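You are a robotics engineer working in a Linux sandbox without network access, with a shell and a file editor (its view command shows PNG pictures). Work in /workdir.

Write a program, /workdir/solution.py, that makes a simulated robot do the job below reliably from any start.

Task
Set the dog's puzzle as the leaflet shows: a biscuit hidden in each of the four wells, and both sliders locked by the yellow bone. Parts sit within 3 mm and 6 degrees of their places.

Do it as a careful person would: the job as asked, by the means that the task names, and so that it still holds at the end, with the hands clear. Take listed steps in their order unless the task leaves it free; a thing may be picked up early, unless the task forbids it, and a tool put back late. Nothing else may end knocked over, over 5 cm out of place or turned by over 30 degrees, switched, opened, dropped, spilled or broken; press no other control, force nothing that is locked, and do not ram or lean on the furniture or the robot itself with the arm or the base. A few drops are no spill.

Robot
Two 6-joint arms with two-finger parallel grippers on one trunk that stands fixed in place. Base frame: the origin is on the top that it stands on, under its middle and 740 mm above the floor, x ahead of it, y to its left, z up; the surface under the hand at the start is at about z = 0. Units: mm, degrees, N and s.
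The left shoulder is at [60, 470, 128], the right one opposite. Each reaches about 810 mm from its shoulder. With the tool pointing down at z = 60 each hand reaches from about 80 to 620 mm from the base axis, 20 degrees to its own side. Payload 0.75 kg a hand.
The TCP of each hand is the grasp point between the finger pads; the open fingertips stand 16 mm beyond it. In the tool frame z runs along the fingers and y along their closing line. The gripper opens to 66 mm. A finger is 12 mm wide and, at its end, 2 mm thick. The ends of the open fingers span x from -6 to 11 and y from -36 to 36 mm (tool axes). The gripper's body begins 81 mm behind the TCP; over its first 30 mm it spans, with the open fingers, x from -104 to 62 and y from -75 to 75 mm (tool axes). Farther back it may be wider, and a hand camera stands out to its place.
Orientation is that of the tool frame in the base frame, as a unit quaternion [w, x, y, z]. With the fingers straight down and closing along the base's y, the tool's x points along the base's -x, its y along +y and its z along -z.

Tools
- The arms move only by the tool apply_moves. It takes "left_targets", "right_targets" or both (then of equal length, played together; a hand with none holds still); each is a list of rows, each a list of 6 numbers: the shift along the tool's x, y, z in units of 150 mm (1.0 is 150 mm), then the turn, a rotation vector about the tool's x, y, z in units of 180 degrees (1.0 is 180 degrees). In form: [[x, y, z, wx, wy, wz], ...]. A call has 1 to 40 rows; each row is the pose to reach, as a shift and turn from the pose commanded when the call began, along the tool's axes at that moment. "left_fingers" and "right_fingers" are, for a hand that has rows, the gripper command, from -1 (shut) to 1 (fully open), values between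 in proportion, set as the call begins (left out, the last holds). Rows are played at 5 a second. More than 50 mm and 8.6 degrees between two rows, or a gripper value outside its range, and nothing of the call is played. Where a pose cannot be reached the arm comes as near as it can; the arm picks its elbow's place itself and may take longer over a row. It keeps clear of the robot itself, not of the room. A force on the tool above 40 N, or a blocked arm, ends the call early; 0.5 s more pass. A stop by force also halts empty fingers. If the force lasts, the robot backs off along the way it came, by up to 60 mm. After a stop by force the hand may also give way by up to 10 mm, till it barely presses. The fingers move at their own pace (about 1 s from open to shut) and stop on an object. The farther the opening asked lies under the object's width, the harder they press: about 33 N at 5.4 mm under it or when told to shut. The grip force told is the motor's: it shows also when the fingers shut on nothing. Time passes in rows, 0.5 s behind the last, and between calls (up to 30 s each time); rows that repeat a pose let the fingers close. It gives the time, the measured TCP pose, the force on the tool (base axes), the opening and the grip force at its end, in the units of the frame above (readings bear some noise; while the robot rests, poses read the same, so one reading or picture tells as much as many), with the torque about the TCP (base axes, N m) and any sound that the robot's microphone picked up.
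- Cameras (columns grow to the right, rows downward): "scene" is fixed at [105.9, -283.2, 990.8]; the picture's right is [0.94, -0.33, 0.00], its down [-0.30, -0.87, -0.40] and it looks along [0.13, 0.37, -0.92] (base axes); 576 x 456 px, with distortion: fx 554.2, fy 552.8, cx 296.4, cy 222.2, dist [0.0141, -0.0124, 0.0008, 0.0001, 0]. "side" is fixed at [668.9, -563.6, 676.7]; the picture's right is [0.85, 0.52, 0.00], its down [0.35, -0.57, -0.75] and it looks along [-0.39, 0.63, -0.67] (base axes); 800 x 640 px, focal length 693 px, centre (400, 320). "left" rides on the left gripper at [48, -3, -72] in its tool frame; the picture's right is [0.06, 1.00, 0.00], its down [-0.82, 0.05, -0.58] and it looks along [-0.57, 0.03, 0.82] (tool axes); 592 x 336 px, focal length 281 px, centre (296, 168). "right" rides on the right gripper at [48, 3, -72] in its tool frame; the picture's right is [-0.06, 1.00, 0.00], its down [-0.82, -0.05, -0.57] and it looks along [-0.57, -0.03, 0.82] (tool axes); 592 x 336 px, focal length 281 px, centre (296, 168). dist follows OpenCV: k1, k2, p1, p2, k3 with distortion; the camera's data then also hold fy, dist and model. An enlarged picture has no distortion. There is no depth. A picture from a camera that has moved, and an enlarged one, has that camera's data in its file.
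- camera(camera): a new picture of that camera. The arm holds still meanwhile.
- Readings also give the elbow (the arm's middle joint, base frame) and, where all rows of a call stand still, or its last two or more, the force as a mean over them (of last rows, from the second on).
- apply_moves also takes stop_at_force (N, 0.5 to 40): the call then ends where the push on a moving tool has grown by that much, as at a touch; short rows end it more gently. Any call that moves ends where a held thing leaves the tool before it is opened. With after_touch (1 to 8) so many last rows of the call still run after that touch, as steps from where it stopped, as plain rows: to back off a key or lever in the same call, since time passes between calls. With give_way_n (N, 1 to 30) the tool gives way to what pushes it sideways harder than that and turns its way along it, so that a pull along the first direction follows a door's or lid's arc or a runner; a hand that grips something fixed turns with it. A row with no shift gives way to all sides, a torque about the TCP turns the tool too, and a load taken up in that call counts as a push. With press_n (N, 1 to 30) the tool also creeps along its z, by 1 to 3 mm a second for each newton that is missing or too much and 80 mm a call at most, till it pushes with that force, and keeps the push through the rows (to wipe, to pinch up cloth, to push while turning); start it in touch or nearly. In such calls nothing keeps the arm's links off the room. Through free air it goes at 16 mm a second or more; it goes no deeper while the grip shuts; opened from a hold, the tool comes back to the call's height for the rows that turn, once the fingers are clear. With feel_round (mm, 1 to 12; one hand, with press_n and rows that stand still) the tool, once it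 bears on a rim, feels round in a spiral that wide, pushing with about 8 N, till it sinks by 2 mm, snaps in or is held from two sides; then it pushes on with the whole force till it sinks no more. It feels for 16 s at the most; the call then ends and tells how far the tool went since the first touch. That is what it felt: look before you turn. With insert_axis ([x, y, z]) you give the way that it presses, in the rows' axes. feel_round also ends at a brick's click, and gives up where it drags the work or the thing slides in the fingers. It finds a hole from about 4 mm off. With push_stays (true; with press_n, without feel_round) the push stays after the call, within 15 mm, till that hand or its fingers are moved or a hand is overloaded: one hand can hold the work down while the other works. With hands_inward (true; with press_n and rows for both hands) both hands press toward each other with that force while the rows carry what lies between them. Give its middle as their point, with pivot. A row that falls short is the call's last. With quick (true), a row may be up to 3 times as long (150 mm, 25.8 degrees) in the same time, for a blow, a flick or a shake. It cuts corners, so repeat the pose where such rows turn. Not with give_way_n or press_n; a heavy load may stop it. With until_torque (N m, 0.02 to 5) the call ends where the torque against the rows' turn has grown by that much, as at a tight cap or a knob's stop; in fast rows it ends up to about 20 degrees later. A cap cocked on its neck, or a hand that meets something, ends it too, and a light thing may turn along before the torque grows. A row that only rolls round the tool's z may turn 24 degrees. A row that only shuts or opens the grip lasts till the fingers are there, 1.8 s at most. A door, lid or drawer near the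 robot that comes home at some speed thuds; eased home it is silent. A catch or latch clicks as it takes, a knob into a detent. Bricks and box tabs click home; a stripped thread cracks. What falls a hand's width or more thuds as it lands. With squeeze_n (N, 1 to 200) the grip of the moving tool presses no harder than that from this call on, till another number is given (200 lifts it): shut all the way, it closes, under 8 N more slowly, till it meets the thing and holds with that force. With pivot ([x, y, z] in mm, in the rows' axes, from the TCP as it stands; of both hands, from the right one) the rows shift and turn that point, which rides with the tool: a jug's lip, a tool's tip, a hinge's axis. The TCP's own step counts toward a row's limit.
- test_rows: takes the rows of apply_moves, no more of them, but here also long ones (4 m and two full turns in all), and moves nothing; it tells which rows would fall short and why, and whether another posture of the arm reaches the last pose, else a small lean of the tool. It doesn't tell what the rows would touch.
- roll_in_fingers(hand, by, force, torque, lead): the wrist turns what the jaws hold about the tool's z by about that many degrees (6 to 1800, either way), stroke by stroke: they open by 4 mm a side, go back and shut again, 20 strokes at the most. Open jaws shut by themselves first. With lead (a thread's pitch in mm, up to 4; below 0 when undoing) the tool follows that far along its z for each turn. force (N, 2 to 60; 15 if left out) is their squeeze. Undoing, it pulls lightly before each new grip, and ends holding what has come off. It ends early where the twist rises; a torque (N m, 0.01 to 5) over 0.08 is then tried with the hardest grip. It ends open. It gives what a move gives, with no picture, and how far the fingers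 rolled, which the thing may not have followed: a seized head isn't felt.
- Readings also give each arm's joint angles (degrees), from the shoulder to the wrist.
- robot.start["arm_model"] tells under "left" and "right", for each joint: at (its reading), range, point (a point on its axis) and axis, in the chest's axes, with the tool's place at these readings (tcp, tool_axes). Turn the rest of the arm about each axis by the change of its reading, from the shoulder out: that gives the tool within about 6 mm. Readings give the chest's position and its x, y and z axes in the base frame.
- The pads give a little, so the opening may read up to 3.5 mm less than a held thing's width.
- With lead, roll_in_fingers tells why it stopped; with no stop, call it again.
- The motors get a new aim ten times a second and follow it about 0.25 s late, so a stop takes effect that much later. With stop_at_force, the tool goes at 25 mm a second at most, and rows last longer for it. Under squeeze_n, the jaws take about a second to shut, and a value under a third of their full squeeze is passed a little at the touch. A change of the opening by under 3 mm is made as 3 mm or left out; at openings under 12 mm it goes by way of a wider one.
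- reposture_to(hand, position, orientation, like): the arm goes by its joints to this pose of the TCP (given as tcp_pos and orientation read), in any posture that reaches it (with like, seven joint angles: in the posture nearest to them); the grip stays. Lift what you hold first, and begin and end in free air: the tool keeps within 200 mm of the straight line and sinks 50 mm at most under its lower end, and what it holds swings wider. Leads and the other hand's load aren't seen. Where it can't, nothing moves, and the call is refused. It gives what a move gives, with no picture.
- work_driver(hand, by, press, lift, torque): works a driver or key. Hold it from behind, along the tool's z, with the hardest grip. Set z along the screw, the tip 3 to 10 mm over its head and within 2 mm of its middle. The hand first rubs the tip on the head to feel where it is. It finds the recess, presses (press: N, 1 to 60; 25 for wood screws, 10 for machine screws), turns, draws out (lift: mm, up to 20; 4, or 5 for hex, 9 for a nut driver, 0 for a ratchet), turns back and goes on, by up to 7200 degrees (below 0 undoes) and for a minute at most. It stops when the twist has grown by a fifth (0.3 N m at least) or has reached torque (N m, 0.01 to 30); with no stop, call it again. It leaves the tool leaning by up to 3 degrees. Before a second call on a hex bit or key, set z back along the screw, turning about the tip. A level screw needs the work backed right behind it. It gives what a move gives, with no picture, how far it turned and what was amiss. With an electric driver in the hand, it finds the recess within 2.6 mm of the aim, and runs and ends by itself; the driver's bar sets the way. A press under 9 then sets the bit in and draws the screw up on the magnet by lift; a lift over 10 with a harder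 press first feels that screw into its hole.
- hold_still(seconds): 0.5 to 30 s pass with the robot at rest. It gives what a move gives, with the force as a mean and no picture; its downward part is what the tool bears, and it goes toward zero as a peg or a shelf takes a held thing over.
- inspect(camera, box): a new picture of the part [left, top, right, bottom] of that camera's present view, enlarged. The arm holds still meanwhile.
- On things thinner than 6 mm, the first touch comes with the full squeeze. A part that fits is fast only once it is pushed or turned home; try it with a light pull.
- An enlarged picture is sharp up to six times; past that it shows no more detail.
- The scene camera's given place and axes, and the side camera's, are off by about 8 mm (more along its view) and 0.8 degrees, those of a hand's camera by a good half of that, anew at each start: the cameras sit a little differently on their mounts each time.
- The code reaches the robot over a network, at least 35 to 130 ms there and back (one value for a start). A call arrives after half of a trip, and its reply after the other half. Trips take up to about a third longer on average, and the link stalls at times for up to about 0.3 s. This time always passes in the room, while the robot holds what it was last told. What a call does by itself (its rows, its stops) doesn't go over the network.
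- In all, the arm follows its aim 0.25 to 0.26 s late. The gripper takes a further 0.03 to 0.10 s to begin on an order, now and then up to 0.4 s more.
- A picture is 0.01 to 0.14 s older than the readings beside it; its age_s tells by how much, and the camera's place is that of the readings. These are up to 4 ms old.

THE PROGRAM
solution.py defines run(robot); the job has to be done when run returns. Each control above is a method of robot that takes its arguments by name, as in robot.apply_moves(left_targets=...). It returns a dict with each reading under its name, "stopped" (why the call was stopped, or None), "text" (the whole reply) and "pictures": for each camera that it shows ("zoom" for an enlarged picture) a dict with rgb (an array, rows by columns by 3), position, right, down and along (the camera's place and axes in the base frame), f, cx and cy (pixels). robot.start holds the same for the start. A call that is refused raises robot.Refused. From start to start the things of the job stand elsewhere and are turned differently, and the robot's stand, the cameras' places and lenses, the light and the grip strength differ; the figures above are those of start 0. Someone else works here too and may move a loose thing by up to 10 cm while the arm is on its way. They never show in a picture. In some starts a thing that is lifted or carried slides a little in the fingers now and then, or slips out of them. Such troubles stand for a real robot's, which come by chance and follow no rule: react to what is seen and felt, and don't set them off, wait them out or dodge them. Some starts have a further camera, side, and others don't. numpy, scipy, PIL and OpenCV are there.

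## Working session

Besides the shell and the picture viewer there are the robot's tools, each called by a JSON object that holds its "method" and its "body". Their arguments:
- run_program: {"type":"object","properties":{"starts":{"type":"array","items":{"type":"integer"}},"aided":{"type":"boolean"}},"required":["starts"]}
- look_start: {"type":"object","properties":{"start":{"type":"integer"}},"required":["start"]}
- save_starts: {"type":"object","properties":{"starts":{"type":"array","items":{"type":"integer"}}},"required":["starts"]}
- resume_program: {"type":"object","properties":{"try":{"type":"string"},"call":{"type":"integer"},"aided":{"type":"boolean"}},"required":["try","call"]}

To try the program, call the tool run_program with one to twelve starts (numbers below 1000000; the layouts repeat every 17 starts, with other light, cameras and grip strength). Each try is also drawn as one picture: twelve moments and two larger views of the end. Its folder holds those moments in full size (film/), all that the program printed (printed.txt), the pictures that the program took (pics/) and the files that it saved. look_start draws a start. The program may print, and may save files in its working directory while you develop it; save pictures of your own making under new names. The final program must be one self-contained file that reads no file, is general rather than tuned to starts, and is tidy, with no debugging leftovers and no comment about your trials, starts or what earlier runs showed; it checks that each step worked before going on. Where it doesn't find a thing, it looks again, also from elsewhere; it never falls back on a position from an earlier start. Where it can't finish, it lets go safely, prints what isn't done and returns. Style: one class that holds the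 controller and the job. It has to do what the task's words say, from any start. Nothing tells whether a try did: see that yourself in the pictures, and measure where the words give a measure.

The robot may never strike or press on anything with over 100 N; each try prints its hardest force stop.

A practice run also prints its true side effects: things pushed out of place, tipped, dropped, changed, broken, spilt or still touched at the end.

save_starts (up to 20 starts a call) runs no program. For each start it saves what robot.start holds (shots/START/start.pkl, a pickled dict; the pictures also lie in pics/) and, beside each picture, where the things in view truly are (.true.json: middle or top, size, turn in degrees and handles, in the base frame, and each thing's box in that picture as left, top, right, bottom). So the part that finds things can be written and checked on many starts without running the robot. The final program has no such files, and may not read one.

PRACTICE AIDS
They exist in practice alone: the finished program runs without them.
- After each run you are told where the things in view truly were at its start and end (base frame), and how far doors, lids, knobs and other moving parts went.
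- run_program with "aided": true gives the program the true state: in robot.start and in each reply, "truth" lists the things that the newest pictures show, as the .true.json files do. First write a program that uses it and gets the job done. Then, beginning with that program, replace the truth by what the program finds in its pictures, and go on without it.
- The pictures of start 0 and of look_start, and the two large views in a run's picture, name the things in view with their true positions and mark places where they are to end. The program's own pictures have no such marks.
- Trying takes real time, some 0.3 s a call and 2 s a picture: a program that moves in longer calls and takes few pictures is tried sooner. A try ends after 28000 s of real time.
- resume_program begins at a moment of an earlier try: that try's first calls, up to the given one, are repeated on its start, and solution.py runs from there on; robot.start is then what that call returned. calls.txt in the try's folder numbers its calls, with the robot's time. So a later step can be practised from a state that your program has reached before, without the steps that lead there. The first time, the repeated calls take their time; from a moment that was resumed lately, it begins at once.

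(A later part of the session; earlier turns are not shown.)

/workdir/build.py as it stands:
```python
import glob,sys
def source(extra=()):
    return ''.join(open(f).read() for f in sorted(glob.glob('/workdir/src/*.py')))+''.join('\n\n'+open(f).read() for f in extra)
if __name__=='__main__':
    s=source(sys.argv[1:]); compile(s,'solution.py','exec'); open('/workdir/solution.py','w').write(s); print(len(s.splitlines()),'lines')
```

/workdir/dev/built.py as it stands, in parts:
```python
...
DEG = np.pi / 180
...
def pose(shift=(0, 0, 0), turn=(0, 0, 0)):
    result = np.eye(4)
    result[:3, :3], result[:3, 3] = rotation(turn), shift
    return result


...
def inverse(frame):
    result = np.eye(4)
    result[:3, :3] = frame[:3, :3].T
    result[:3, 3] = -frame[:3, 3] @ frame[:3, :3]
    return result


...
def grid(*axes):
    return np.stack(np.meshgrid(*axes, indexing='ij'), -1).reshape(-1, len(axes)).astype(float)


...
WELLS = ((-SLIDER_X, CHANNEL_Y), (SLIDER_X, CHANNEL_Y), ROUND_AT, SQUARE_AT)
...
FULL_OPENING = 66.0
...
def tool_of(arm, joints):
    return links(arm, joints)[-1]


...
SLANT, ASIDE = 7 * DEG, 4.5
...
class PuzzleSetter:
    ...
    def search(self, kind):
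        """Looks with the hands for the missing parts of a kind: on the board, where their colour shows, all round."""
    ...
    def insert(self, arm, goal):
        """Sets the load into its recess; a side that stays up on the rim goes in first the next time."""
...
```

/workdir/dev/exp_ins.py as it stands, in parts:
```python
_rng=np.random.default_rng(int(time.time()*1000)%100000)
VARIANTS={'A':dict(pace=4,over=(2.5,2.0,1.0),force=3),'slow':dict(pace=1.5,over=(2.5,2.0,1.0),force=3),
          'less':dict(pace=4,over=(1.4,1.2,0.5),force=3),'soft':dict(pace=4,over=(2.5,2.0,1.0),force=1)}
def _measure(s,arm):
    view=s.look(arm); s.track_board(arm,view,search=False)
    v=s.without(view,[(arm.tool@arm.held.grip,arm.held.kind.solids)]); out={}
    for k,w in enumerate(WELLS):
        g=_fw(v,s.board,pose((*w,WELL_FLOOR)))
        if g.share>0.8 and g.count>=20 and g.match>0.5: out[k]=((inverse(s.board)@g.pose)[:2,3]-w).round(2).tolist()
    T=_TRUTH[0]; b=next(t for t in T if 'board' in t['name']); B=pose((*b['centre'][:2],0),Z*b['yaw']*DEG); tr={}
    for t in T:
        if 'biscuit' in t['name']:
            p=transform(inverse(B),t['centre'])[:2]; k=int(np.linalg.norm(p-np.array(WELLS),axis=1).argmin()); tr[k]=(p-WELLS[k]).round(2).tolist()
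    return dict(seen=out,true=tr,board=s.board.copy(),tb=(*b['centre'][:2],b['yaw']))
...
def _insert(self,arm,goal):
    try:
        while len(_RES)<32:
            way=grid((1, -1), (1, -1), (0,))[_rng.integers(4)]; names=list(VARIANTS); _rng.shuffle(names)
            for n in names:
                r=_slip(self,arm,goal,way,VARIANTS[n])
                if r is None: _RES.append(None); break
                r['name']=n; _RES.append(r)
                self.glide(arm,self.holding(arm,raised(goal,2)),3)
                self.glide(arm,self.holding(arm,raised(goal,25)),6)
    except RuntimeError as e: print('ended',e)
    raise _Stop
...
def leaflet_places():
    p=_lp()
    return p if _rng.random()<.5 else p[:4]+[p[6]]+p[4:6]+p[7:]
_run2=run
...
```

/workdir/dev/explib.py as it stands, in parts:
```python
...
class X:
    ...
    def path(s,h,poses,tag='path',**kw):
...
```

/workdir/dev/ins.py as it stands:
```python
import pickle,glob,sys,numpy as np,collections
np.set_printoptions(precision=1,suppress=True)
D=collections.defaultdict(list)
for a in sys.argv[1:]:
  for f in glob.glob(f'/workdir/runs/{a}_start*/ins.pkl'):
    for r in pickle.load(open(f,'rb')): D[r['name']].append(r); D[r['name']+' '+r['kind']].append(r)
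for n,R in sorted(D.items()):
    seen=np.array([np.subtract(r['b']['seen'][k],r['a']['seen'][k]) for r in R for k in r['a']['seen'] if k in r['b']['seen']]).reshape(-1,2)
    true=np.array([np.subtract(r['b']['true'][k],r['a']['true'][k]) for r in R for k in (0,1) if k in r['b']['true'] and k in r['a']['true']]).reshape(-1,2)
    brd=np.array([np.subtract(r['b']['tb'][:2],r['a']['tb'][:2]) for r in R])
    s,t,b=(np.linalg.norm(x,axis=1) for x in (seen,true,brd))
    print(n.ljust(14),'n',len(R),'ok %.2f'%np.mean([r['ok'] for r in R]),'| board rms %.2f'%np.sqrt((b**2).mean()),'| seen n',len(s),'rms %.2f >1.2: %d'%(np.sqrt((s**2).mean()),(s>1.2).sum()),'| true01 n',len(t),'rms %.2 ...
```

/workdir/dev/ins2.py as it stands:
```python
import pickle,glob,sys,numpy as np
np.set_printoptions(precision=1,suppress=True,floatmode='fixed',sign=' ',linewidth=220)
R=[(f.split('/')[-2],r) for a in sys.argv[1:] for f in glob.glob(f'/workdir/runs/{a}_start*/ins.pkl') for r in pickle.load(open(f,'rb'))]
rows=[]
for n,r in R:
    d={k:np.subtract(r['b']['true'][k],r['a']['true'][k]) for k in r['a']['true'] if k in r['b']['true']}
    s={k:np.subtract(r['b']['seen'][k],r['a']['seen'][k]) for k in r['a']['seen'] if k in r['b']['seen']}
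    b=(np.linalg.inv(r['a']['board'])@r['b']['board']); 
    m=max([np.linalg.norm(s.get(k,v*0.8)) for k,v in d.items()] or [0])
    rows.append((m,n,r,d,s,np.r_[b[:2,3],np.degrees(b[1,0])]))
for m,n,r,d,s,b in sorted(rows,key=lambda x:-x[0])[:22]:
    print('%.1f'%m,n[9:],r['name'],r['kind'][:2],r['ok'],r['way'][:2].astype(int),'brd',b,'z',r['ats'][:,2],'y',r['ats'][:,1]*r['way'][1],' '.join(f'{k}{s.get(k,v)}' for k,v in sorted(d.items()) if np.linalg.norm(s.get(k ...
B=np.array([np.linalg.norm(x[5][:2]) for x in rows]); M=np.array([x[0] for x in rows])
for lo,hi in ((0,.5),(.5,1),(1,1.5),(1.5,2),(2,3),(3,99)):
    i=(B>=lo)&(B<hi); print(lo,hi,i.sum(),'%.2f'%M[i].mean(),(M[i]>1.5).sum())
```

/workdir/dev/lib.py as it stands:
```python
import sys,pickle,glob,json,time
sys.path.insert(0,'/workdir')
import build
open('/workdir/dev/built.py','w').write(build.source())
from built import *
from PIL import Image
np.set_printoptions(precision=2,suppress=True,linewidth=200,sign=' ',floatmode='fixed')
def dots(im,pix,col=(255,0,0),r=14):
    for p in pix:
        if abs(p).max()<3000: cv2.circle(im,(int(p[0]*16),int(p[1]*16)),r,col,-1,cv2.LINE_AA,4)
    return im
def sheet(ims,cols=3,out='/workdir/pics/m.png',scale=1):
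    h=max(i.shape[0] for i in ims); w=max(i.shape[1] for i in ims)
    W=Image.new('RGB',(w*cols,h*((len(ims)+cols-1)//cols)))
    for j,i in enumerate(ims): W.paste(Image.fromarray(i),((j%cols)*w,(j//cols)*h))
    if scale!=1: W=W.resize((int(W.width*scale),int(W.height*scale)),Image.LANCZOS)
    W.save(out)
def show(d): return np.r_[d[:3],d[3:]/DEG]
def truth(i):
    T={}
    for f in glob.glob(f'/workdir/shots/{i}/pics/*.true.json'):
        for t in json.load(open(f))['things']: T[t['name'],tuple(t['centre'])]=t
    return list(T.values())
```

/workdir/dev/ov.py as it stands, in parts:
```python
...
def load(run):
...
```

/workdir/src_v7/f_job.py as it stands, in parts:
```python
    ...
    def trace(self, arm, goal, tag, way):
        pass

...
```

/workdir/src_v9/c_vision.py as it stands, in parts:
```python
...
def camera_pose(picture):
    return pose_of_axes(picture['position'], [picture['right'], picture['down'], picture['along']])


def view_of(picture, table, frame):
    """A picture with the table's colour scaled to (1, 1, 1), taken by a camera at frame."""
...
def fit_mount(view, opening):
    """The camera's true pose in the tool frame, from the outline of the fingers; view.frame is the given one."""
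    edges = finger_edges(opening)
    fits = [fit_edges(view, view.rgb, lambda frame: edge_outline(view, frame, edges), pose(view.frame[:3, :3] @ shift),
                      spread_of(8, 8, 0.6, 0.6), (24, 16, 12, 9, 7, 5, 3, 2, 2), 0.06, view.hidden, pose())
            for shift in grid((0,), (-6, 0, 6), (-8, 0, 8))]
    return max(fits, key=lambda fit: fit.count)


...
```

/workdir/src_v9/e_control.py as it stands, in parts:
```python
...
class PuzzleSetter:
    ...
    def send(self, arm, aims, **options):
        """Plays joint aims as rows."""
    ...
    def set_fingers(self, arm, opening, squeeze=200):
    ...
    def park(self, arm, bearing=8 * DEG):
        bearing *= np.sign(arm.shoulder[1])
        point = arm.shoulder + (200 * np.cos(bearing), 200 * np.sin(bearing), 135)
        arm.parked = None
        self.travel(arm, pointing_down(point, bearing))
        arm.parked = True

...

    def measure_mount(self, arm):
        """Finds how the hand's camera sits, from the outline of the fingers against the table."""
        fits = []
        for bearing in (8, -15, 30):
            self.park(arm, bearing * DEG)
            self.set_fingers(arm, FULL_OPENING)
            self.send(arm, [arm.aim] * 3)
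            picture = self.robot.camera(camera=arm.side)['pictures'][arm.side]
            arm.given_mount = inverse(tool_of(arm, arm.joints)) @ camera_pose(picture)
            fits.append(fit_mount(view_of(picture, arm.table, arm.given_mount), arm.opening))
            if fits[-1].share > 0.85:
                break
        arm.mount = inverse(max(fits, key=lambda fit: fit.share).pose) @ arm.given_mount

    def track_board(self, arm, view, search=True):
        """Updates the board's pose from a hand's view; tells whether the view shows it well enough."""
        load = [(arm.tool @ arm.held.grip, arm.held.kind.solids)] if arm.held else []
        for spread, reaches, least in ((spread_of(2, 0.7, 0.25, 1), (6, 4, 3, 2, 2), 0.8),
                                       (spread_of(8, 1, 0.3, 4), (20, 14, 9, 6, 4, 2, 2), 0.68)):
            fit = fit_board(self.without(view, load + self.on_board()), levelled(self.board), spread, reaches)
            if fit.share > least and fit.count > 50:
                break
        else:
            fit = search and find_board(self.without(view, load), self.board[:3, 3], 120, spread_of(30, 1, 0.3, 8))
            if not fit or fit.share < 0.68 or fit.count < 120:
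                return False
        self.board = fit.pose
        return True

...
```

```bash
cd /workdir && python3 - <<'E'
p='src/c_vision.py'; s=open(p).read()
old='''(24, 16, 12, 9, 7, 5, 3, 2, 2), 0.06, view.hidden, pose())
            for shift in grid((0,), (-6, 0, 6), (-8, 0, 8))]'''
new='''(24, 16, 12, 9, 7, 5, 3, 2, 2), 0.14, view.hidden, pose())
            for shift in grid((-6, 0, 6), (-6, 0, 6), (-10, 0, 10))]'''
assert old in s; open(p,'w').write(s.replace(old,new))
p='src/e_control.py'; s=open(p).read()
a=s.index('    def measure_mount'); b=s.index('    def track_board')
s=s[:a]+'''    def measure_mount(self, arm):
        """Finds how the hand's camera sits, from the dark fingers' outline against the brightest of a few views."""
        brightest = 0
        for bearing in (-40, -16, 8):
            self.park(arm, bearing * DEG)
            self.set_fingers(arm, FULL_OPENING)
            self.send(arm, [arm.aim] * 3)
            picture = self.robot.camera(camera=arm.side)['pictures'][arm.side]
            brightest = np.maximum(brightest, picture['rgb'])
        arm.given_mount = inverse(tool_of(arm, arm.joints)) @ camera_pose(picture)
        fit = fit_mount(view_of({**picture, 'rgb': brightest}, arm.table, arm.given_mount), arm.opening)
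        if fit.share < 0.85:
            raise RuntimeError(f'the {arm.side} camera does not show the fingers clearly')
        arm.mount = inverse(fit.pose) @ arm.given_mount

'''+s[b:]
open(p,'w').write(s)
E
for s in 98 103 111; do echo "== $s"; grep -B4 -A4 "SETBACK" runs/034_start$s/trace.txt | cut -c1-250; done; for s in 97 98 99 101 102 103 104 106 111 112 117; do echo $s $(grep -h "BISC" runs/034_start$s/trace.txt | grep -o "\[[^]]*\]\|None") $(grep -c "centre from" runs/034_start$s/trace.txt); done
```

```text
== 98
 256  343.8 PLAN slider right [501 12] -> [56 -40]  yaw 330 lean 30 cost 8.7
 258  348.2       travel 36 miss [1.0 0.6 1.5] low 82 stretch 0.84
 260  351.0       travel 16 miss [-1.8 -1.7 -1.9] low 46 stretch 0.93
 261  351.0       fit slider share 0.04 n 4 match 0.04 seen 0.60 [0.8 -0.0 0.0 0.0 -0.0 -1.7]
 261  351.0 SETBACK in pick : the slider is no longer where it was 
 263  353.0       glide 18 miss [-1.3 -0.2 -4.1] stretch 0.93
 264  358.2       travel 36 miss [-0.5 -1.0 15.9] low 263 stretch 0.64
 266  358.2 SURVEY board [329.0 -130.9 -95.0] leaflet [557.0 -156.0 -89.0 1.3] ['bo[246 -349]', 'ro[499 -267]', 'sq[369 98]', 'sl[477 71]']
 266  358.2 PLAN slider left [477 71] -> [56 -40]  yaw 210 lean 30 cost 8.6
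== 103
 182  223.6     board True [-0.4 -0.6 0.3 0.1 -0.1 -0.5]
 182  223.6   INSPECT biscuit True share 0.96 n 25 hug 0.00 afloat 0 [0.0 -1.0 0.0 -0.0 0.0 0.0] true [-0.4 -1.3 0.0] tilt 0 yaw 0
 182  223.6 PLAN biscuit right [597 -328] -> [52 46]  yaw 15 lean 30 cost 10.9
 184  228.0       travel 36 miss [-1.1 0.1 6.3] low 87 stretch 0.68
 185  228.0 SETBACK in pick : the biscuit is not where it was 
 187  232.2       travel 36 miss [-1.4 0.0 6.3] low 253 stretch 0.64
 189  232.2 SURVEY board [353.0 45.5 12.0] leaflet [-88.0 36.0 91.0 1.2] ['sl[79 301]', 'sl[111 -160]', 'bo[196 271]', 'ro[151 87]', 'sq[382 -198]', 'bi[1 -153]']
 189  232.2 PLAN biscuit right [1 -153] -> [52 46]  yaw 180 lean 30 cost 12.5
 191  243.9       travel 36 miss [-0.2 -1.4 -1.8] low 78 stretch 0.60
--
 345  445.8       travel 36 miss [0.6 1.0 4.9] low 252 stretch 0.64
 346  450.3       travel 36 miss [-3.1 -1.4 0.0] low 79 stretch 0.53
 348  452.5       travel 16 miss [-1.9 -0.8 0.4] low 47 stretch 0.52
 349  452.5       fit slider share 0.00 n 0 match 0.00 seen 0.92 [0.0 0.0 0.0 0.0 0.0 0.0]
 349  452.5 SETBACK in pick : the slider is no longer where it was 
 351  454.5       glide 18 miss [-0.8 -0.2 5.0] stretch 0.54
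 352  458.6       travel 36 miss [2.4 -5.0 -1.2] low 246 stretch 0.64
 354  458.6 SURVEY board [353.0 45.3 12.0] leaflet [-88.0 33.0 91.0 1.2] ['bo[196 271]', 'ro[151 86]', 'sq[382 -198]', 'sl[88 -92]']
 354  458.6 PLAN slider right [88 -92] -> [56 -40]  yaw 195 lean -20 cost 6.2
== 111
 285  402.8     board True [-0.3 -0.0 -0.3 -0.1 0.1 0.0]
 285  402.8   INSPECT slider True share 0.97 n 58 hug 0.97 afloat 0 [-0.7 -0.2 -0.3 -0.0 0.0 -0.0] true [-0.8 -1.6 0.5] tilt 0 yaw 0
 285  402.8 PLAN slider right [385 84] -> [56 -40]  yaw 330 lean 30 cost 7.9
 287  406.9       travel 36 miss [-0.6 -1.9 -4.6] low 68 stretch 0.82
 288  406.9 SETBACK in pick : the slider needs another grip 
 289  407.9 PLAN slider right [380 86] -> [56 -40]  yaw 240 lean 30 cost 9.0
 291  410.1       travel 36 miss [0.5 0.2 0.2] low 80 stretch 0.82
 293  412.8       travel 16 miss [-4.3 -1.3 -2.9] low 45 stretch 0.91
 294  412.8       fit slider share 0.99 n 86 match 0.99 seen 0.67 [-0.1 1.0 -0.9 0.0 -0.1 -0.2]
--
 348  484.5     board True [0.2 -1.1 0.2 -0.2 -0.0 0.3]
 348  484.5   INSPECT slider True share 0.97 n 32 hug 0.97 afloat 0 [1.3 -0.0 -0.0 -0.0 -0.0 -0.1] true [1.6 0.7 0.5] tilt 0 yaw 0
 348  484.5 PLAN bone right [454 -434] -> [0 -40]  yaw 180 lean 0 cost 0.6
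 350  490.9       travel 36 miss [1.1 -0.7 3.3] low 94 stretch 0.69
 351  490.9 SETBACK in pick : the bone is not where it was 
 352  491.9 PLAN bone right [511 -509] -> [0 -40]  yaw 90 lean 0 cost 1.0
 354  496.8       travel 36 miss [0.4 -2.1 -2.1] low 86 stretch 0.81
 356  498.5       travel 16 miss [-0.4 -0.7 -0.1] low 45 stretch 0.78
 357  498.5       fit bone share 0.92 n 92 match 0.99 seen 0.99 [-0.1 -0.1 0.4 -0.1 -0.1 -0.1]
97 [-2.0 -1.3 0.0] [-3.2 -1.7 0.0] [-0.9 -1.2 0.0] [-0.2 -2.0 0.0] 3
98 [3.2 85.5 0.0] [0.4 0.8 0.0] [-0.3 -0.5 0.0] [-0.1 0.7 0.0] 3
99 [0.6 0.4 0.0] [-0.6 0.9 0.0] [-0.2 0.7 0.0] [-0.1 0.0 0.0] 6
101 [-1.1 1.7 0.0] [-0.7 1.1 0.0] [-1.4 0.6 0.0] [-1.7 1.4 0.0] 1
102 [0.0 2.7 0.0] [-0.9 -0.9 0.0] [1.9 0.5 0.0] [1.1 -1.5 0.0] 2
103 [2.9 85.9 0.0] [-0.9 -1.3 0.0] [-0.6 -0.1 0.0] [-0.5 -0.7 0.0] 3
104 [0.8 2.0 0.0] [0.4 0.3 0.0] [0.1 0.5 0.0] [-0.7 0.6 0.0] 4
106 [-1.2 -1.0 0.0] [-1.2 -2.0 0.0] [-0.2 -1.1 0.0] [-0.2 0.1 0.0] 4
111 [0.3 -0.7 0.0] [0.3 -1.2 0.0] [-0.3 -1.3 0.0] [-0.3 -1.8 0.0] 3
112 [-0.2 1.0 0.0] [-0.0 -1.1 0.0] [1.4 -0.7 0.0] [0.4 -0.1 0.0] 1
117 [0.5 0.0 0.0] [-0.1 1.2 0.0] [-3.0 -86.0 0.0] [3.4 -84.8 0.0] 4
```

```bash
cd /workdir && awk '/PLAN slider/{f=1} f' runs/034_start97/trace.txt | grep "PLAN\|INSPECT\|centre\|load at\|stage\|board True" | awk '!/board True/ || /\[-?([1-9]|0\.[89])[0-9.]* |\[-?[0-9.]* -?([1-9]|0\.[89])/' | cut -c1-170 | head -90
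```

```text
 183  246.3 PLAN slider left [512 148] -> [-56 -40]  yaw 195 lean 20 cost 3.1
 201  269.5     load at [-4.3 -37.1 49.4] tilt 6.5 lead [0.1 0.1 -0.4 -0.7 -0.6 0.3]
 203  270.8     load at [-4.4 -36.2 48.6] tilt 6.8 lead [0.1 0.1 -0.5 -0.5 -0.5 0.5]
 204  272.2     stage miss [-3.5 1.2 -4.4]
 205  273.4     stage miss [1.2 1.7 -3.9]
 206  274.5     stage miss [0.1 1.6 -0.3]
 207  276.1     stage miss [1.1 -0.9 -0.3]
 208  277.3     stage miss [0.3 -0.3 1.2]
 209  280.4     stage miss [-2.8 -0.2 -0.6]
 210  280.4     load at [3.6 -40.1 29.1] tilt 1.2 lead [-0.1 0.5 -0.7 0.2 -0.5 0.1]
 215  287.1   INSPECT slider True share 0.99 n 146 hug 0.99 afloat 1 [3.0 -0.5 -0.3 -0.1 -0.1 0.1] true [3.8 -0.6 0.5] tilt 0 yaw 1
 218  292.4   INSPECT slider True share 0.97 n 115 hug 0.99 afloat 0 [0.4 0.9 0.3 0.1 0.1 -0.1] true [0.8 -0.1 0.8] tilt 0 yaw 1
 221  295.1   INSPECT biscuit True share 0.97 n 39 hug 0.00 afloat 0 [-1.1 -0.6 0.0 0.0 0.0 0.0] true [-1.1 -1.3 0.0] tilt 0 yaw -0
 238  315.4   INSPECT slider True share 0.93 n 70 hug 0.99 afloat 2 [-0.8 0.3 -0.3 -0.0 -0.0 -0.2] true [-0.9 0.7 0.5] tilt 0 yaw 0
 238  315.4 PLAN slider right [261 -397] -> [56 -40]  yaw 270 lean -20 cost 4.4
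 256  342.9     board True [-1.2 0.3 0.2 -0.1 0.4 -0.2]
 259  346.1     load at [-3.6 -45.0 49.8] tilt 6.5 lead [0.1 -1.6 -0.0 -0.5 -1.0 0.7]
 260  347.8     stage miss [-0.3 -3.7 -4.9]
 261  349.2     stage miss [1.8 -4.3 -7.0]
 262  350.3     stage miss [1.0 -4.0 -3.0]
 263  351.7     stage miss [1.8 -0.5 -2.8]
 264  352.9     stage miss [1.5 -1.1 -0.4]
 265  357.0     stage miss [1.0 -0.7 0.5]
 266  357.0     board True [1.3 0.4 0.2 -0.0 0.4 0.3]
 266  357.0     load at [1.8 -40.1 32.0] tilt 4.7 lead [0.3 1.0 -0.5 -0.3 -0.3 0.5]
 271  362.7   INSPECT slider True share 0.95 n 144 hug 1.00 afloat 0 [0.8 0.3 0.4 0.0 -0.0 0.1] true [0.9 0.7 0.5] tilt 0 yaw 1
 275  373.6     board True [0.9 -0.2 0.3 -0.1 0.0 0.1]
 275  373.6   INSPECT slider True share 0.98 n 108 hug 0.96 afloat 0 [0.1 0.6 -0.4 -0.1 0.0 0.1] true [0.1 0.4 0.1] tilt 0 yaw 1
 278  375.8   INSPECT biscuit True share 0.95 n 38 hug 0.00 afloat 0 [-1.4 0.2 0.0 0.0 0.0 0.0] true [-2.4 0.2 0.0] tilt 0 yaw -0
 301  406.0   INSPECT slider True share 0.54 n 35 hug 0.82 afloat 0 [2.8 -0.1 -0.0 -0.0 0.0 0.0] true [0.9 -1.2 0.5] tilt 0 yaw 0
 301  406.0 PLAN bone right [292 -167] -> [0 -40]  yaw 90 lean -20 cost 4.5
 317  437.5     board True [-1.3 0.0 0.2 -0.1 0.3 -0.2]
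 320  440.7     load at [-2.5 -46.3 50.8] tilt 7.0 lead [0.0 0.1 0.1 -0.4 -1.3 0.8]
 322  442.0     load at [-3.3 -45.8 50.4] tilt 7.1 lead [0.5 0.1 -0.1 -0.8 -1.3 1.2]
 328  447.9     load at [-3.5 -45.4 49.2] tilt 7.3 lead [0.2 0.0 -0.4 -0.5 -0.1 0.7]
 330  449.2     load at [-3.3 -45.4 50.8] tilt 7.0 lead [0.5 -0.0 -0.7 -0.7 -0.5 1.1]
 331  450.8     stage miss [-1.9 -3.5 -5.8]
 332  452.2     stage miss [3.3 -5.2 -6.2]
 333  453.4     stage miss [2.5 -4.4 -4.2]
 334  454.7     stage miss [1.3 -0.7 -1.9]
 335  455.9     stage miss [1.1 -1.1 -0.4]
 336  460.0     stage miss [0.9 -1.6 -1.1]
 337  460.0     board True [1.3 1.7 0.4 0.1 0.3 0.5]
 337  460.0     load at [-0.3 -40.0 29.1] tilt 0.8 lead [0.5 0.7 -0.7 0.1 -0.2 0.2]
 342  464.8   INSPECT bone True share 0.75 n 119 hug 0.95 afloat 0 [0.5 -0.3 0.3 0.1 -0.0 0.0] true [-0.9 -0.2 0.0] tilt 0 yaw 0
 345  471.2     board True [0.9 0.3 0.4 -0.3 -0.0 0.2]
 345  471.2   INSPECT biscuit True share 1.00 n 40 hug 0.00 afloat 0 [1.5 -0.9 0.0 -0.0 0.0 0.0] true [1.0 -1.5 0.0] tilt 0 yaw 0
 345  471.2 NOTE centre from [1.5 -0.9]
 364  495.2   INSPECT biscuit True share 1.00 n 40 hug 0.00 afloat 0 [-0.9 -1.4 0.0 0.0 -0.0 0.0] true [-1.1 -2.2 0.0] tilt 0 yaw 0
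 364  495.2 NOTE centred to [-0.9 -1.4]
 367  497.8   INSPECT biscuit True share 0.95 n 38 hug 0.00 afloat 0 [-0.4 -1.1 0.0 -0.0 0.0 0.0] true [-1.1 -2.2 0.0] tilt 0 yaw 0
 367  497.8 PLAN round cover right [494 -70] -> [-52 46]  yaw 45 lean 20 cost 3.5
 386  519.1     load at [-54.3 43.2 44.3] tilt 8.6 lead [0.3 0.2 0.0 0.2 -1.2 -0.0]
 387  520.5     stage miss [-1.1 -3.6 -4.3]
 388  521.9     stage miss [1.2 -0.5 -2.1]
 389  523.1     stage miss [0.9 -0.9 0.1]
 390  527.3     stage miss [0.3 -2.1 0.1]
 391  527.3     load at [-51.0 49.1 29.6] tilt 0.1 lead [0.1 0.8 -0.8 -0.1 -0.3 0.2]
 396  532.6     board True [0.5 1.3 0.5 0.0 0.1 -0.7]
 396  532.6   INSPECT round cover True share 0.90 n 87 hug 0.93 afloat 0 [0.1 0.9 -0.2 -0.2 -0.1 -0.0] true [0.3 0.6 0.0] tilt 0 yaw -0
 399  535.0     board True [0.6 -0.9 0.0 -0.1 -0.1 0.1]
 399  535.0   INSPECT biscuit True share 0.95 n 38 hug 0.00 afloat 0 [-0.1 -1.1 0.0 -0.0 0.0 -0.0] true [-0.2 -2.0 0.0] tilt 0 yaw 0
 399  535.0 PLAN square cover left [425 348] -> [52 46]  yaw 300 lean 20 cost 1.9
 416  558.7     board True [-0.9 0.4 0.4 0.0 0.0 -0.1]
 419  564.6     load at [46.0 50.8 45.9] tilt 7.0 lead [-0.1 0.1 -0.2 -0.6 -0.8 0.4]
 421  565.9     load at [46.2 50.3 44.7] tilt 7.0 lead [0.3 -0.0 -0.2 -1.0 -0.6 0.7]
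 423  567.2     load at [47.4 50.4 44.5] tilt 7.2 lead [0.2 0.0 -0.3 -0.8 -0.2 0.4]
 424  568.6     stage miss [-1.3 1.5 0.9]
 425  570.2     stage miss [0.9 -1.0 -1.0]
 426  571.4     stage miss [0.4 -0.6 1.5]
 427  574.7     stage miss [-0.9 -0.3 0.1]
 428  574.7     load at [53.0 45.3 29.1] tilt 0.3 lead [0.1 0.8 -1.0 0.3 0.2 0.0]
 433  581.3   INSPECT square cover True share 0.94 n 75 hug 0.96 afloat 0 [0.9 -0.8 -0.4 0.0 -0.0 -0.1] true [0.9 -1.1 0.0] tilt 0 yaw 0
 436  583.9   INSPECT bone True share 0.63 n 99 hug 0.99 afloat 0 [-0.4 -0.1 -0.1 -0.0 -0.1 -0.6] true [-0.9 -0.2 0.0] tilt 0 yaw -1
 440  593.3   INSPECT round cover True share 0.79 n 74 hug 0.73 afloat 0 [0.1 0.5 -0.0 -0.2 -0.1 -0.0] true [0.3 0.6 0.0] tilt 0 yaw -0
 443  595.7   INSPECT square cover True share 0.49 n 73 hug 0.99 afloat 0 [-0.1 -0.1 -0.2 0.0 0.1 -0.1] true [0.9 -1.1 0.0] tilt 0 yaw 0
```

```bash
cd /workdir/dev && cat > t_drift.py <<'E'
from ov import *
D={k:[] for k in range(4)}; pre=[]
for d in sorted(sum((glob.glob(f'/workdir/runs/{a}_start*') for a in sys.argv[1:]),[])):
    try: L=pickle.load(open(d+'/looks.pkl','rb'))
    except Exception: continue
    hist={k:[] for k in range(4)}
    for l in L:
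        top=sum(n!='biscuit' for n,p in l['placed'])+(l['held'] is not None and l['held'][0]!='biscuit')
        for n,p in l['placed']:
            if n=='biscuit':
                k=int(np.linalg.norm(p[:2,3]-np.array(WELLS),axis=1).argmin()); o=p[:2,3]-WELLS[k]
                if abs(o).max()>1e-6 and (not hist[k] or abs(hist[k][-1][1]-o).max()>1e-6): hist[k].append((top,o))
    for k,h in hist.items():
        a=[o for t,o in h if t==0]; b=[o for t,o in h if t>0]
        if a and b: D[k].append((d[14:],b[0]-a[-1]))
        if h: pre.append(h[-1][1])
for k,v in D.items():
    x=np.array([o for _,o in v]); r=np.linalg.norm(x,axis=1)
    print(k,len(x),'mean',x.mean(0),'sd',x.std(0),'pct50/75/90/max',np.percentile(r,[50,75,90,100]),'>1.5:',(r>1.5).sum(),'>2.5:',(r>2.5).sum())
r=np.linalg.norm(pre,axis=1); print('last seen',np.percentile(r,[25,50,75,90,100]))
E
python3 t_drift.py 02[3567] 029 030 033 034; python3 t_drift.py 033 034
```

```text
0 25 mean [ 0.19 -0.10] sd [ 0.66  0.73] pct50/75/90/max [ 0.55  0.79  1.43  3.34] >1.5: 3 >2.5: 1
1 29 mean [-0.11  0.21] sd [ 1.21  0.95] pct50/75/90/max [ 0.50  1.91  2.77  3.87] >1.5: 8 >2.5: 6
2 25 mean [ 0.25 -0.26] sd [ 0.86  0.48] pct50/75/90/max [ 0.65  1.05  1.26  3.14] >1.5: 2 >2.5: 1
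3 24 mean [-0.32 -0.35] sd [ 0.73  0.58] pct50/75/90/max [ 0.55  0.93  1.61  2.66] >1.5: 3 >2.5: 2
last seen [ 0.58  0.92  1.17  1.38  2.37]
0 23 mean [ 0.11 -0.09] sd [ 0.57  0.75] pct50/75/90/max [ 0.54  0.79  0.83  3.34] >1.5: 2 >2.5: 1
1 23 mean [-0.10  0.10] sd [ 0.63  0.65] pct50/75/90/max [ 0.44  0.69  1.03  2.59] >1.5: 2 >2.5: 2
2 23 mean [ 0.15 -0.33] sd [ 0.64  0.39] pct50/75/90/max [ 0.62  0.97  1.20  2.14] >1.5: 1 >2.5: 0
3 23 mean [-0.28 -0.35] sd [ 0.72  0.59] pct50/75/90/max [ 0.54  0.85  1.64  2.66] >1.5: 3 >2.5: 2
last seen [ 0.55  0.85  1.20  1.38  2.17]
```

```bash
cd /workdir/dev && cat > t_drift2.py <<'E'
import sys,re,glob,numpy as np,pickle
sys.path.insert(0,'/workdir'); from solution import WELLS
for d in sorted(sum((glob.glob(f'/workdir/runs/{a}_start*') for a in sys.argv[1:]),[])):
    try: L=pickle.load(open(d+'/looks.pkl','rb'))
    except Exception: continue
    T=open(d+'/trace.txt').read().splitlines()
    ins=[(int(t.split()[0]),np.array(m.group(1).split(),float)[:2],m.group(2)) for t in T for m in [re.search(r'INSPECT biscuit True.*?\[(.*?)\] true (\S+ \S+)',t)] if m]
    hist={k:[] for k in range(4)}
    for l in L:
        for n,p in l['placed']:
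            if n=='biscuit':
                k=int(np.linalg.norm(p[:2,3]-np.array(WELLS),axis=1).argmin()); o=p[:2,3]-WELLS[k]
                c=[i for i in ins if i[0]<l['call'] and abs(i[1]-o).max()<0.06]
                if abs(o).max()>1e-6 and c and (not hist[k] or hist[k][-1][0]!=c[-1][0]): hist[k].append(c[-1])
    first=next((int(t.split()[0]) for t in T if 'PLAN slider' in t),None)
    for k,h in hist.items():
        a=[i for i in h if first and i[0]<=first]; b=[i for i in h if first and i[0]>first]
        if a and b and np.linalg.norm(b[0][1]-a[-1][1])>1.5: print(d[14:],'well',k,'first slider at',first,'|',a[-1][0],a[-1][1],'true',a[-1][2],'->',b[0][0],b[0][1],'true',b[0][2],'n before',len(a))
E
python3 t_drift2.py 033 034
```

```text
033_start85 well 3 first slider at 188 | 188 [-0.6  0.6] true [-0.9 -0.1 -> 414 [-2.1 -0. ] true [-2.0 0.3 n before 1
033_start86 well 3 first slider at 214 | 214 [-0.8  0.2] true [-0.5 -0.7 -> 397 [-1.9 -2. ] true [-2.6 -1.6 n before 2
033_start92 well 2 first slider at 251 | 200 [ 1.2 -0. ] true [1.0 0.0 -> 410 [ 3.2 -0.5] true [2.8 -1.1 n before 2
033_start92 well 3 first slider at 251 | 251 [ 0.1 -0.2] true [0.0 -1.0 -> 468 [-1.2 -1. ] true [-1.4 -1.7 n before 2
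034_start104 well 0 first slider at 235 | 235 [-1.   0.7] true [0.5 0.8 -> 277 [0.2 2.2] true [0.8 2.0 n before 4
034_start104 well 1 first slider at 235 | 137 [-0.6  0.1] true [0.1 1.1 -> 357 [-0.1  2.6] true [-0.1 3.2 n before 1
034_start106 well 0 first slider at 213 | 94 [0.5 1.1] true [0.5 0.0 -> 249 [ 2.6 -1.5] true [2.5 -2.0 n before 1
034_start99 well 1 first slider at 247 | 116 [0.4 0.6] true [0.1 1.4 -> 344 [-2.1  1. ] true [-1.5 1.2 n before 2
034_start99 well 3 first slider at 247 | 163 [-0.3  0.4] true [-0.0 -0.1 -> 451 [-2.9 -0.4] true [-2.3 -0.2 n before 1
```

```bash
cd /workdir/dev && cat > t_kick.py <<'E'
import sys,re,glob,numpy as np,collections
tot=collections.Counter(); ev=collections.defaultdict(list)
for d in sorted(sum((glob.glob(f'/workdir/runs/{a}_start*') for a in sys.argv[1:]),[])):
    prev={}; last=None; idx=0
    for l in open(d+'/trace.txt'):
        if 'WATCH' not in l: continue
        p=l.split('WATCH')[1].split('|'); b=np.array(p[0].split()[:4],float); tag=p[5].strip()
        tag=tag.replace('<bring','').replace('<insert','').replace('square cover','cover').replace('round cover','cover')
        idx=idx+1 if tag==last else 0; last=tag
        if 'glide<slip_in' in tag or 'glide<push' in tag: tag+=f'#{idx}'
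        tot[tag]+=1; ks=[]
        for k in range(4):
            v=re.findall(r'-?[\d.]+',p[1+k])
            if len(v)==5:
                v=np.array(v,float); cur=np.r_[v[3:],v[2]-b[3]]
                if k in prev and prev[k][1]==tot.total()-1:
                    dd=cur-prev[k][0]; dd[2]=(dd[2]+180)%360-180
                    if abs(dd[2])>=3 or np.hypot(*dd[:2])>1.9: ks.append((k,*dd.round(0).astype(int).tolist()))
                prev[k]=(cur,tot.total())
        if ks and 'centre' not in tag and 'biscuit' not in tag: ev[tag].append(ks)
for t,e in sorted(ev.items()): print(t,len(e),'of',tot[t],e[:4])
E
python3 t_kick.py 029 030 | cut -c1-260; python3 ins2.py 032 | tail -6
```

```text
slider glide<slip_in#5 1 of 11 [[(0, 2, 0, 0), (2, 2, -1, 0)]]
0 0.5 228 0.29 2
0.5 1 70 0.77 8
1 1.5 23 1.09 3
1.5 2 17 1.21 5
2 3 17 0.95 1
3 99 9 0.99 0
```

```bash
cd /workdir/dev && grep -h WATCH ../runs/029_*/trace.txt ../runs/030_*/trace.txt | awk '{print $6,$8}' | sort | uniq -c; python3 - <<'E'
import pickle,glob,numpy as np,collections
np.set_printoptions(precision=1,suppress=True,floatmode='fixed',sign=' ',linewidth=220)
C=collections.defaultdict(lambda:[0,0]); E=[]
for f in sorted(glob.glob('/workdir/runs/03[12]_start*/ins.pkl')):
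    for r in pickle.load(open(f,'rb')):
        # shift of each biscuit relative to the rigid motion of the rest
        a,b=r['a'],r['b']
        def world(m,k):
            th=np.radians(m['tb'][2]); c,s=np.cos(th),np.sin(th); W=np.array(((-55.5,-40),(55.5,-40),(-52,46),(52,46)))
            return np.array([[c,-s],[s,c]])@(W[k]+m['true'][k])+m['tb'][:2]
        ks=[k for k in a['true'] if k in b['true']]
        if len(ks)<3: continue
        A=np.array([world(a,k) for k in ks]); B=np.array([world(b,k) for k in ks])
        dA=np.linalg.norm(A[:,None]-A,axis=2); dB=np.linalg.norm(B[:,None]-B,axis=2); m=abs(dA-dB).max()
        s=max([np.linalg.norm(np.subtract(b['seen'][k],a['seen'][k])) for k in a['seen'] if k in b['seen']] or [0])
        hit=m>2.0 or s>1.3
        for key in (r['name'],r['kind'],'ok' if r['ok'] else 'notok'): C[key][0]+=hit; C[key][1]+=1
        if hit: print(f.split('/')[-2][4:],r['kind'],r['name'],'%.1f %.1f'%(m,s),r['way'][:2],'x',r['ats'][:,0]*r['way'][0],'y',r['ats'][:,1]*r['way'][1],'z',r['ats'][:,2],'end %.1f %.1f'%(r['z'],r['tilt']))
        E.append(np.r_[r['ats'][:,0]*r['way'][0],r['ats'][:,1]*r['way'][1],r['ats'][:,2]])
print(dict(C)); E=np.array(E); print('mean',E.mean(0)); print('sd  ',E.std(0))
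E
```

```text
    710 21 t0
start0 slider A 2.0 0.0 [-1.0 -1.0] x [-2.0  3.2  2.8  2.9  2.8  1.8] y [-4.0 -4.3 -4.2  1.5  1.4  0.8] z [ 8.1  7.5  7.1  6.1  2.4  0.9] end 0.2 0.7
start0 slider less 2.1 0.0 [-1.0 -1.0] x [-2.2  1.5  1.5  1.5  2.2  2.7] y [-3.4 -1.9 -2.3  0.2  0.6  0.6] z [ 9.8  7.6  6.9  6.3  0.9 -0.9] end -0.1 0.7
start0 slider slow 2.2 0.0 [-1.0 -1.0] x [-1.6  2.7  2.8  3.3  3.9  3.1] y [-3.4 -1.3  0.2  1.5  2.0  2.2] z [ 6.5  7.5  4.0  4.9  2.5  0.7] end 1.3 0.6
start4 slider soft 2.0 0.1 [ 1.0 -1.0] x [-4.0  1.5  1.1  2.1  1.8  1.6] y [-4.3 -4.3 -4.3 -0.1 -0.1  0.3] z [11.6 11.2  6.8  2.8  2.0 -0.2] end -0.8 1.5
start7 slider soft 5.0 0.0 [ 1.0  1.0] x [-2.9  1.7  1.6  2.2  2.5  2.5] y [-2.7 -1.8 -2.9 -0.1 -0.6  0.9] z [ 8.5  8.0  8.2  9.6  6.2  0.4] end 0.1 1.3
start9 slider slow 4.5 0.3 [ 1.0 -1.0] x [-3.5  2.8  2.9  2.7  3.5  2.8] y [-3.6 -3.2 -2.3  1.0  1.6  0.8] z [13.2  9.8  7.0  6.4  1.6 -0.3] end 0.0 0.5
start9 slider A 2.2 0.0 [ 1.0 -1.0] x [-2.1  2.7  2.9  2.5  3.1  1.4] y [-2.5 -1.2 -1.9  0.8  1.7  1.8] z [ 6.9  7.8  6.7  5.3  2.2 -0.1] end -0.1 0.5
{'A': [np.int64(2), 91], 'slider': [np.int64(7), 192], 'ok': [np.int64(7), 324], 'slow': [np.int64(2), 91], 'less': [np.int64(1), 91], 'soft': [np.int64(2), 91], 'notok': [np.int64(0), 40], 'bone': [np.int64(0), 172]}
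mean [-3.7  1.2  1.4  1.4  1.3  1.1 -4.6 -4.3 -3.9 -0.1  0.2  0.2  9.4  8.2  6.8  4.9  4.1  1.0]
sd   [ 1.5  1.2  1.1  1.2  1.2  1.3  1.9  2.1  1.8  1.6  1.4  1.3  1.9  1.7  1.8  1.6  1.5  1.9]
```

```bash
cd /workdir && python3 - <<'E'
s=open('dev/exp_ins.py').read()
a=s.index('VARIANTS='); b=s.index('def _measure')
s=s[:a]+'''def _st(x): return [(-ASIDE,11.5,1),(x[0]*X-ASIDE*Y,10.5,1),(x[1]*X-ASIDE*Y,6.5,1),(x[2]*X+2.5*Y,5.5,1),(x[3]*X+2*Y,3,1),(x[4]*X+Y,0,0)]
VARIANTS={n:dict(pace=4,over=(0,0,0),force=3,stages=_st(x)) for n,x in dict(A=(2.5,1.5,2.5,2,1),centre=(0,0,0,0,0),over=(4,4,4,4,3)).items()}
'''+s[b:]
s=s.replace("return p if _rng.random()<.5 else p[:4]+[p[6]]+p[4:6]+p[7:]","return p").replace("len(_RES)<32","len(_RES)<36")
open('dev/exp_ins2.py','w').write(s)
open('dev/ins3.py','w').write('''import pickle,glob,sys,numpy as np,collections
np.set_printoptions(precision=1,suppress=True,floatmode='fixed',sign=' ',linewidth=220)
W=np.array(((-55.5,-40),(55.5,-40),(-52,46),(52,46))); C=collections.defaultdict(list)
def world(m,k):
    th=np.radians(m['tb'][2]); c,s=np.cos(th),np.sin(th); return np.array([[c,-s],[s,c]])@(W[k]+m['true'][k])+m['tb'][:2]
for f in sorted(sum((glob.glob(f'/workdir/runs/{a}_start*/ins.pkl') for a in sys.argv[1:]),[])):
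    for r in pickle.load(open(f,'rb')):
        a,b=r['a'],r['b']; ks=[k for k in a['true'] if k in b['true']]
        if len(ks)<3: continue
        A=np.array([world(a,k) for k in ks]); B=np.array([world(b,k) for k in ks])
        m=abs(np.linalg.norm(A[:,None]-A,axis=2)-np.linalg.norm(B[:,None]-B,axis=2)).max()
        s=max([np.linalg.norm(np.subtract(b['seen'][k],a['seen'][k])) for k in a['seen'] if k in b['seen']] or [0])
        hit=m>2.0 or s>1.3; x=r['ats'][:,0]*r['way'][0]
        C[r['kind'],r['name']].append((hit,not r['ok'],x[3:].mean(),np.hypot(*np.subtract(a['tb'][:2],b['tb'][:2]))))
        if hit: print(f.split('/')[-2][4:],r['name'],'%.1f %.1f'%(m,s),'x',x,'z',r['ats'][:,2],'end %.1f %.1f'%(r['z'],r['tilt']))
for k,v in C.items(): v=np.array(v,float); print(k,len(v),'kicks %d notok %d x %.1f+-%.1f board move %.2f'%(v[:,0].sum(),v[:,1].sum(),v[:,2].mean(),v[:,2].std(),v[:,3].mean()))
''')
E
python3 build.py dev/debug.py dev/exp_ins2.py
```

```text
1951 lines
```

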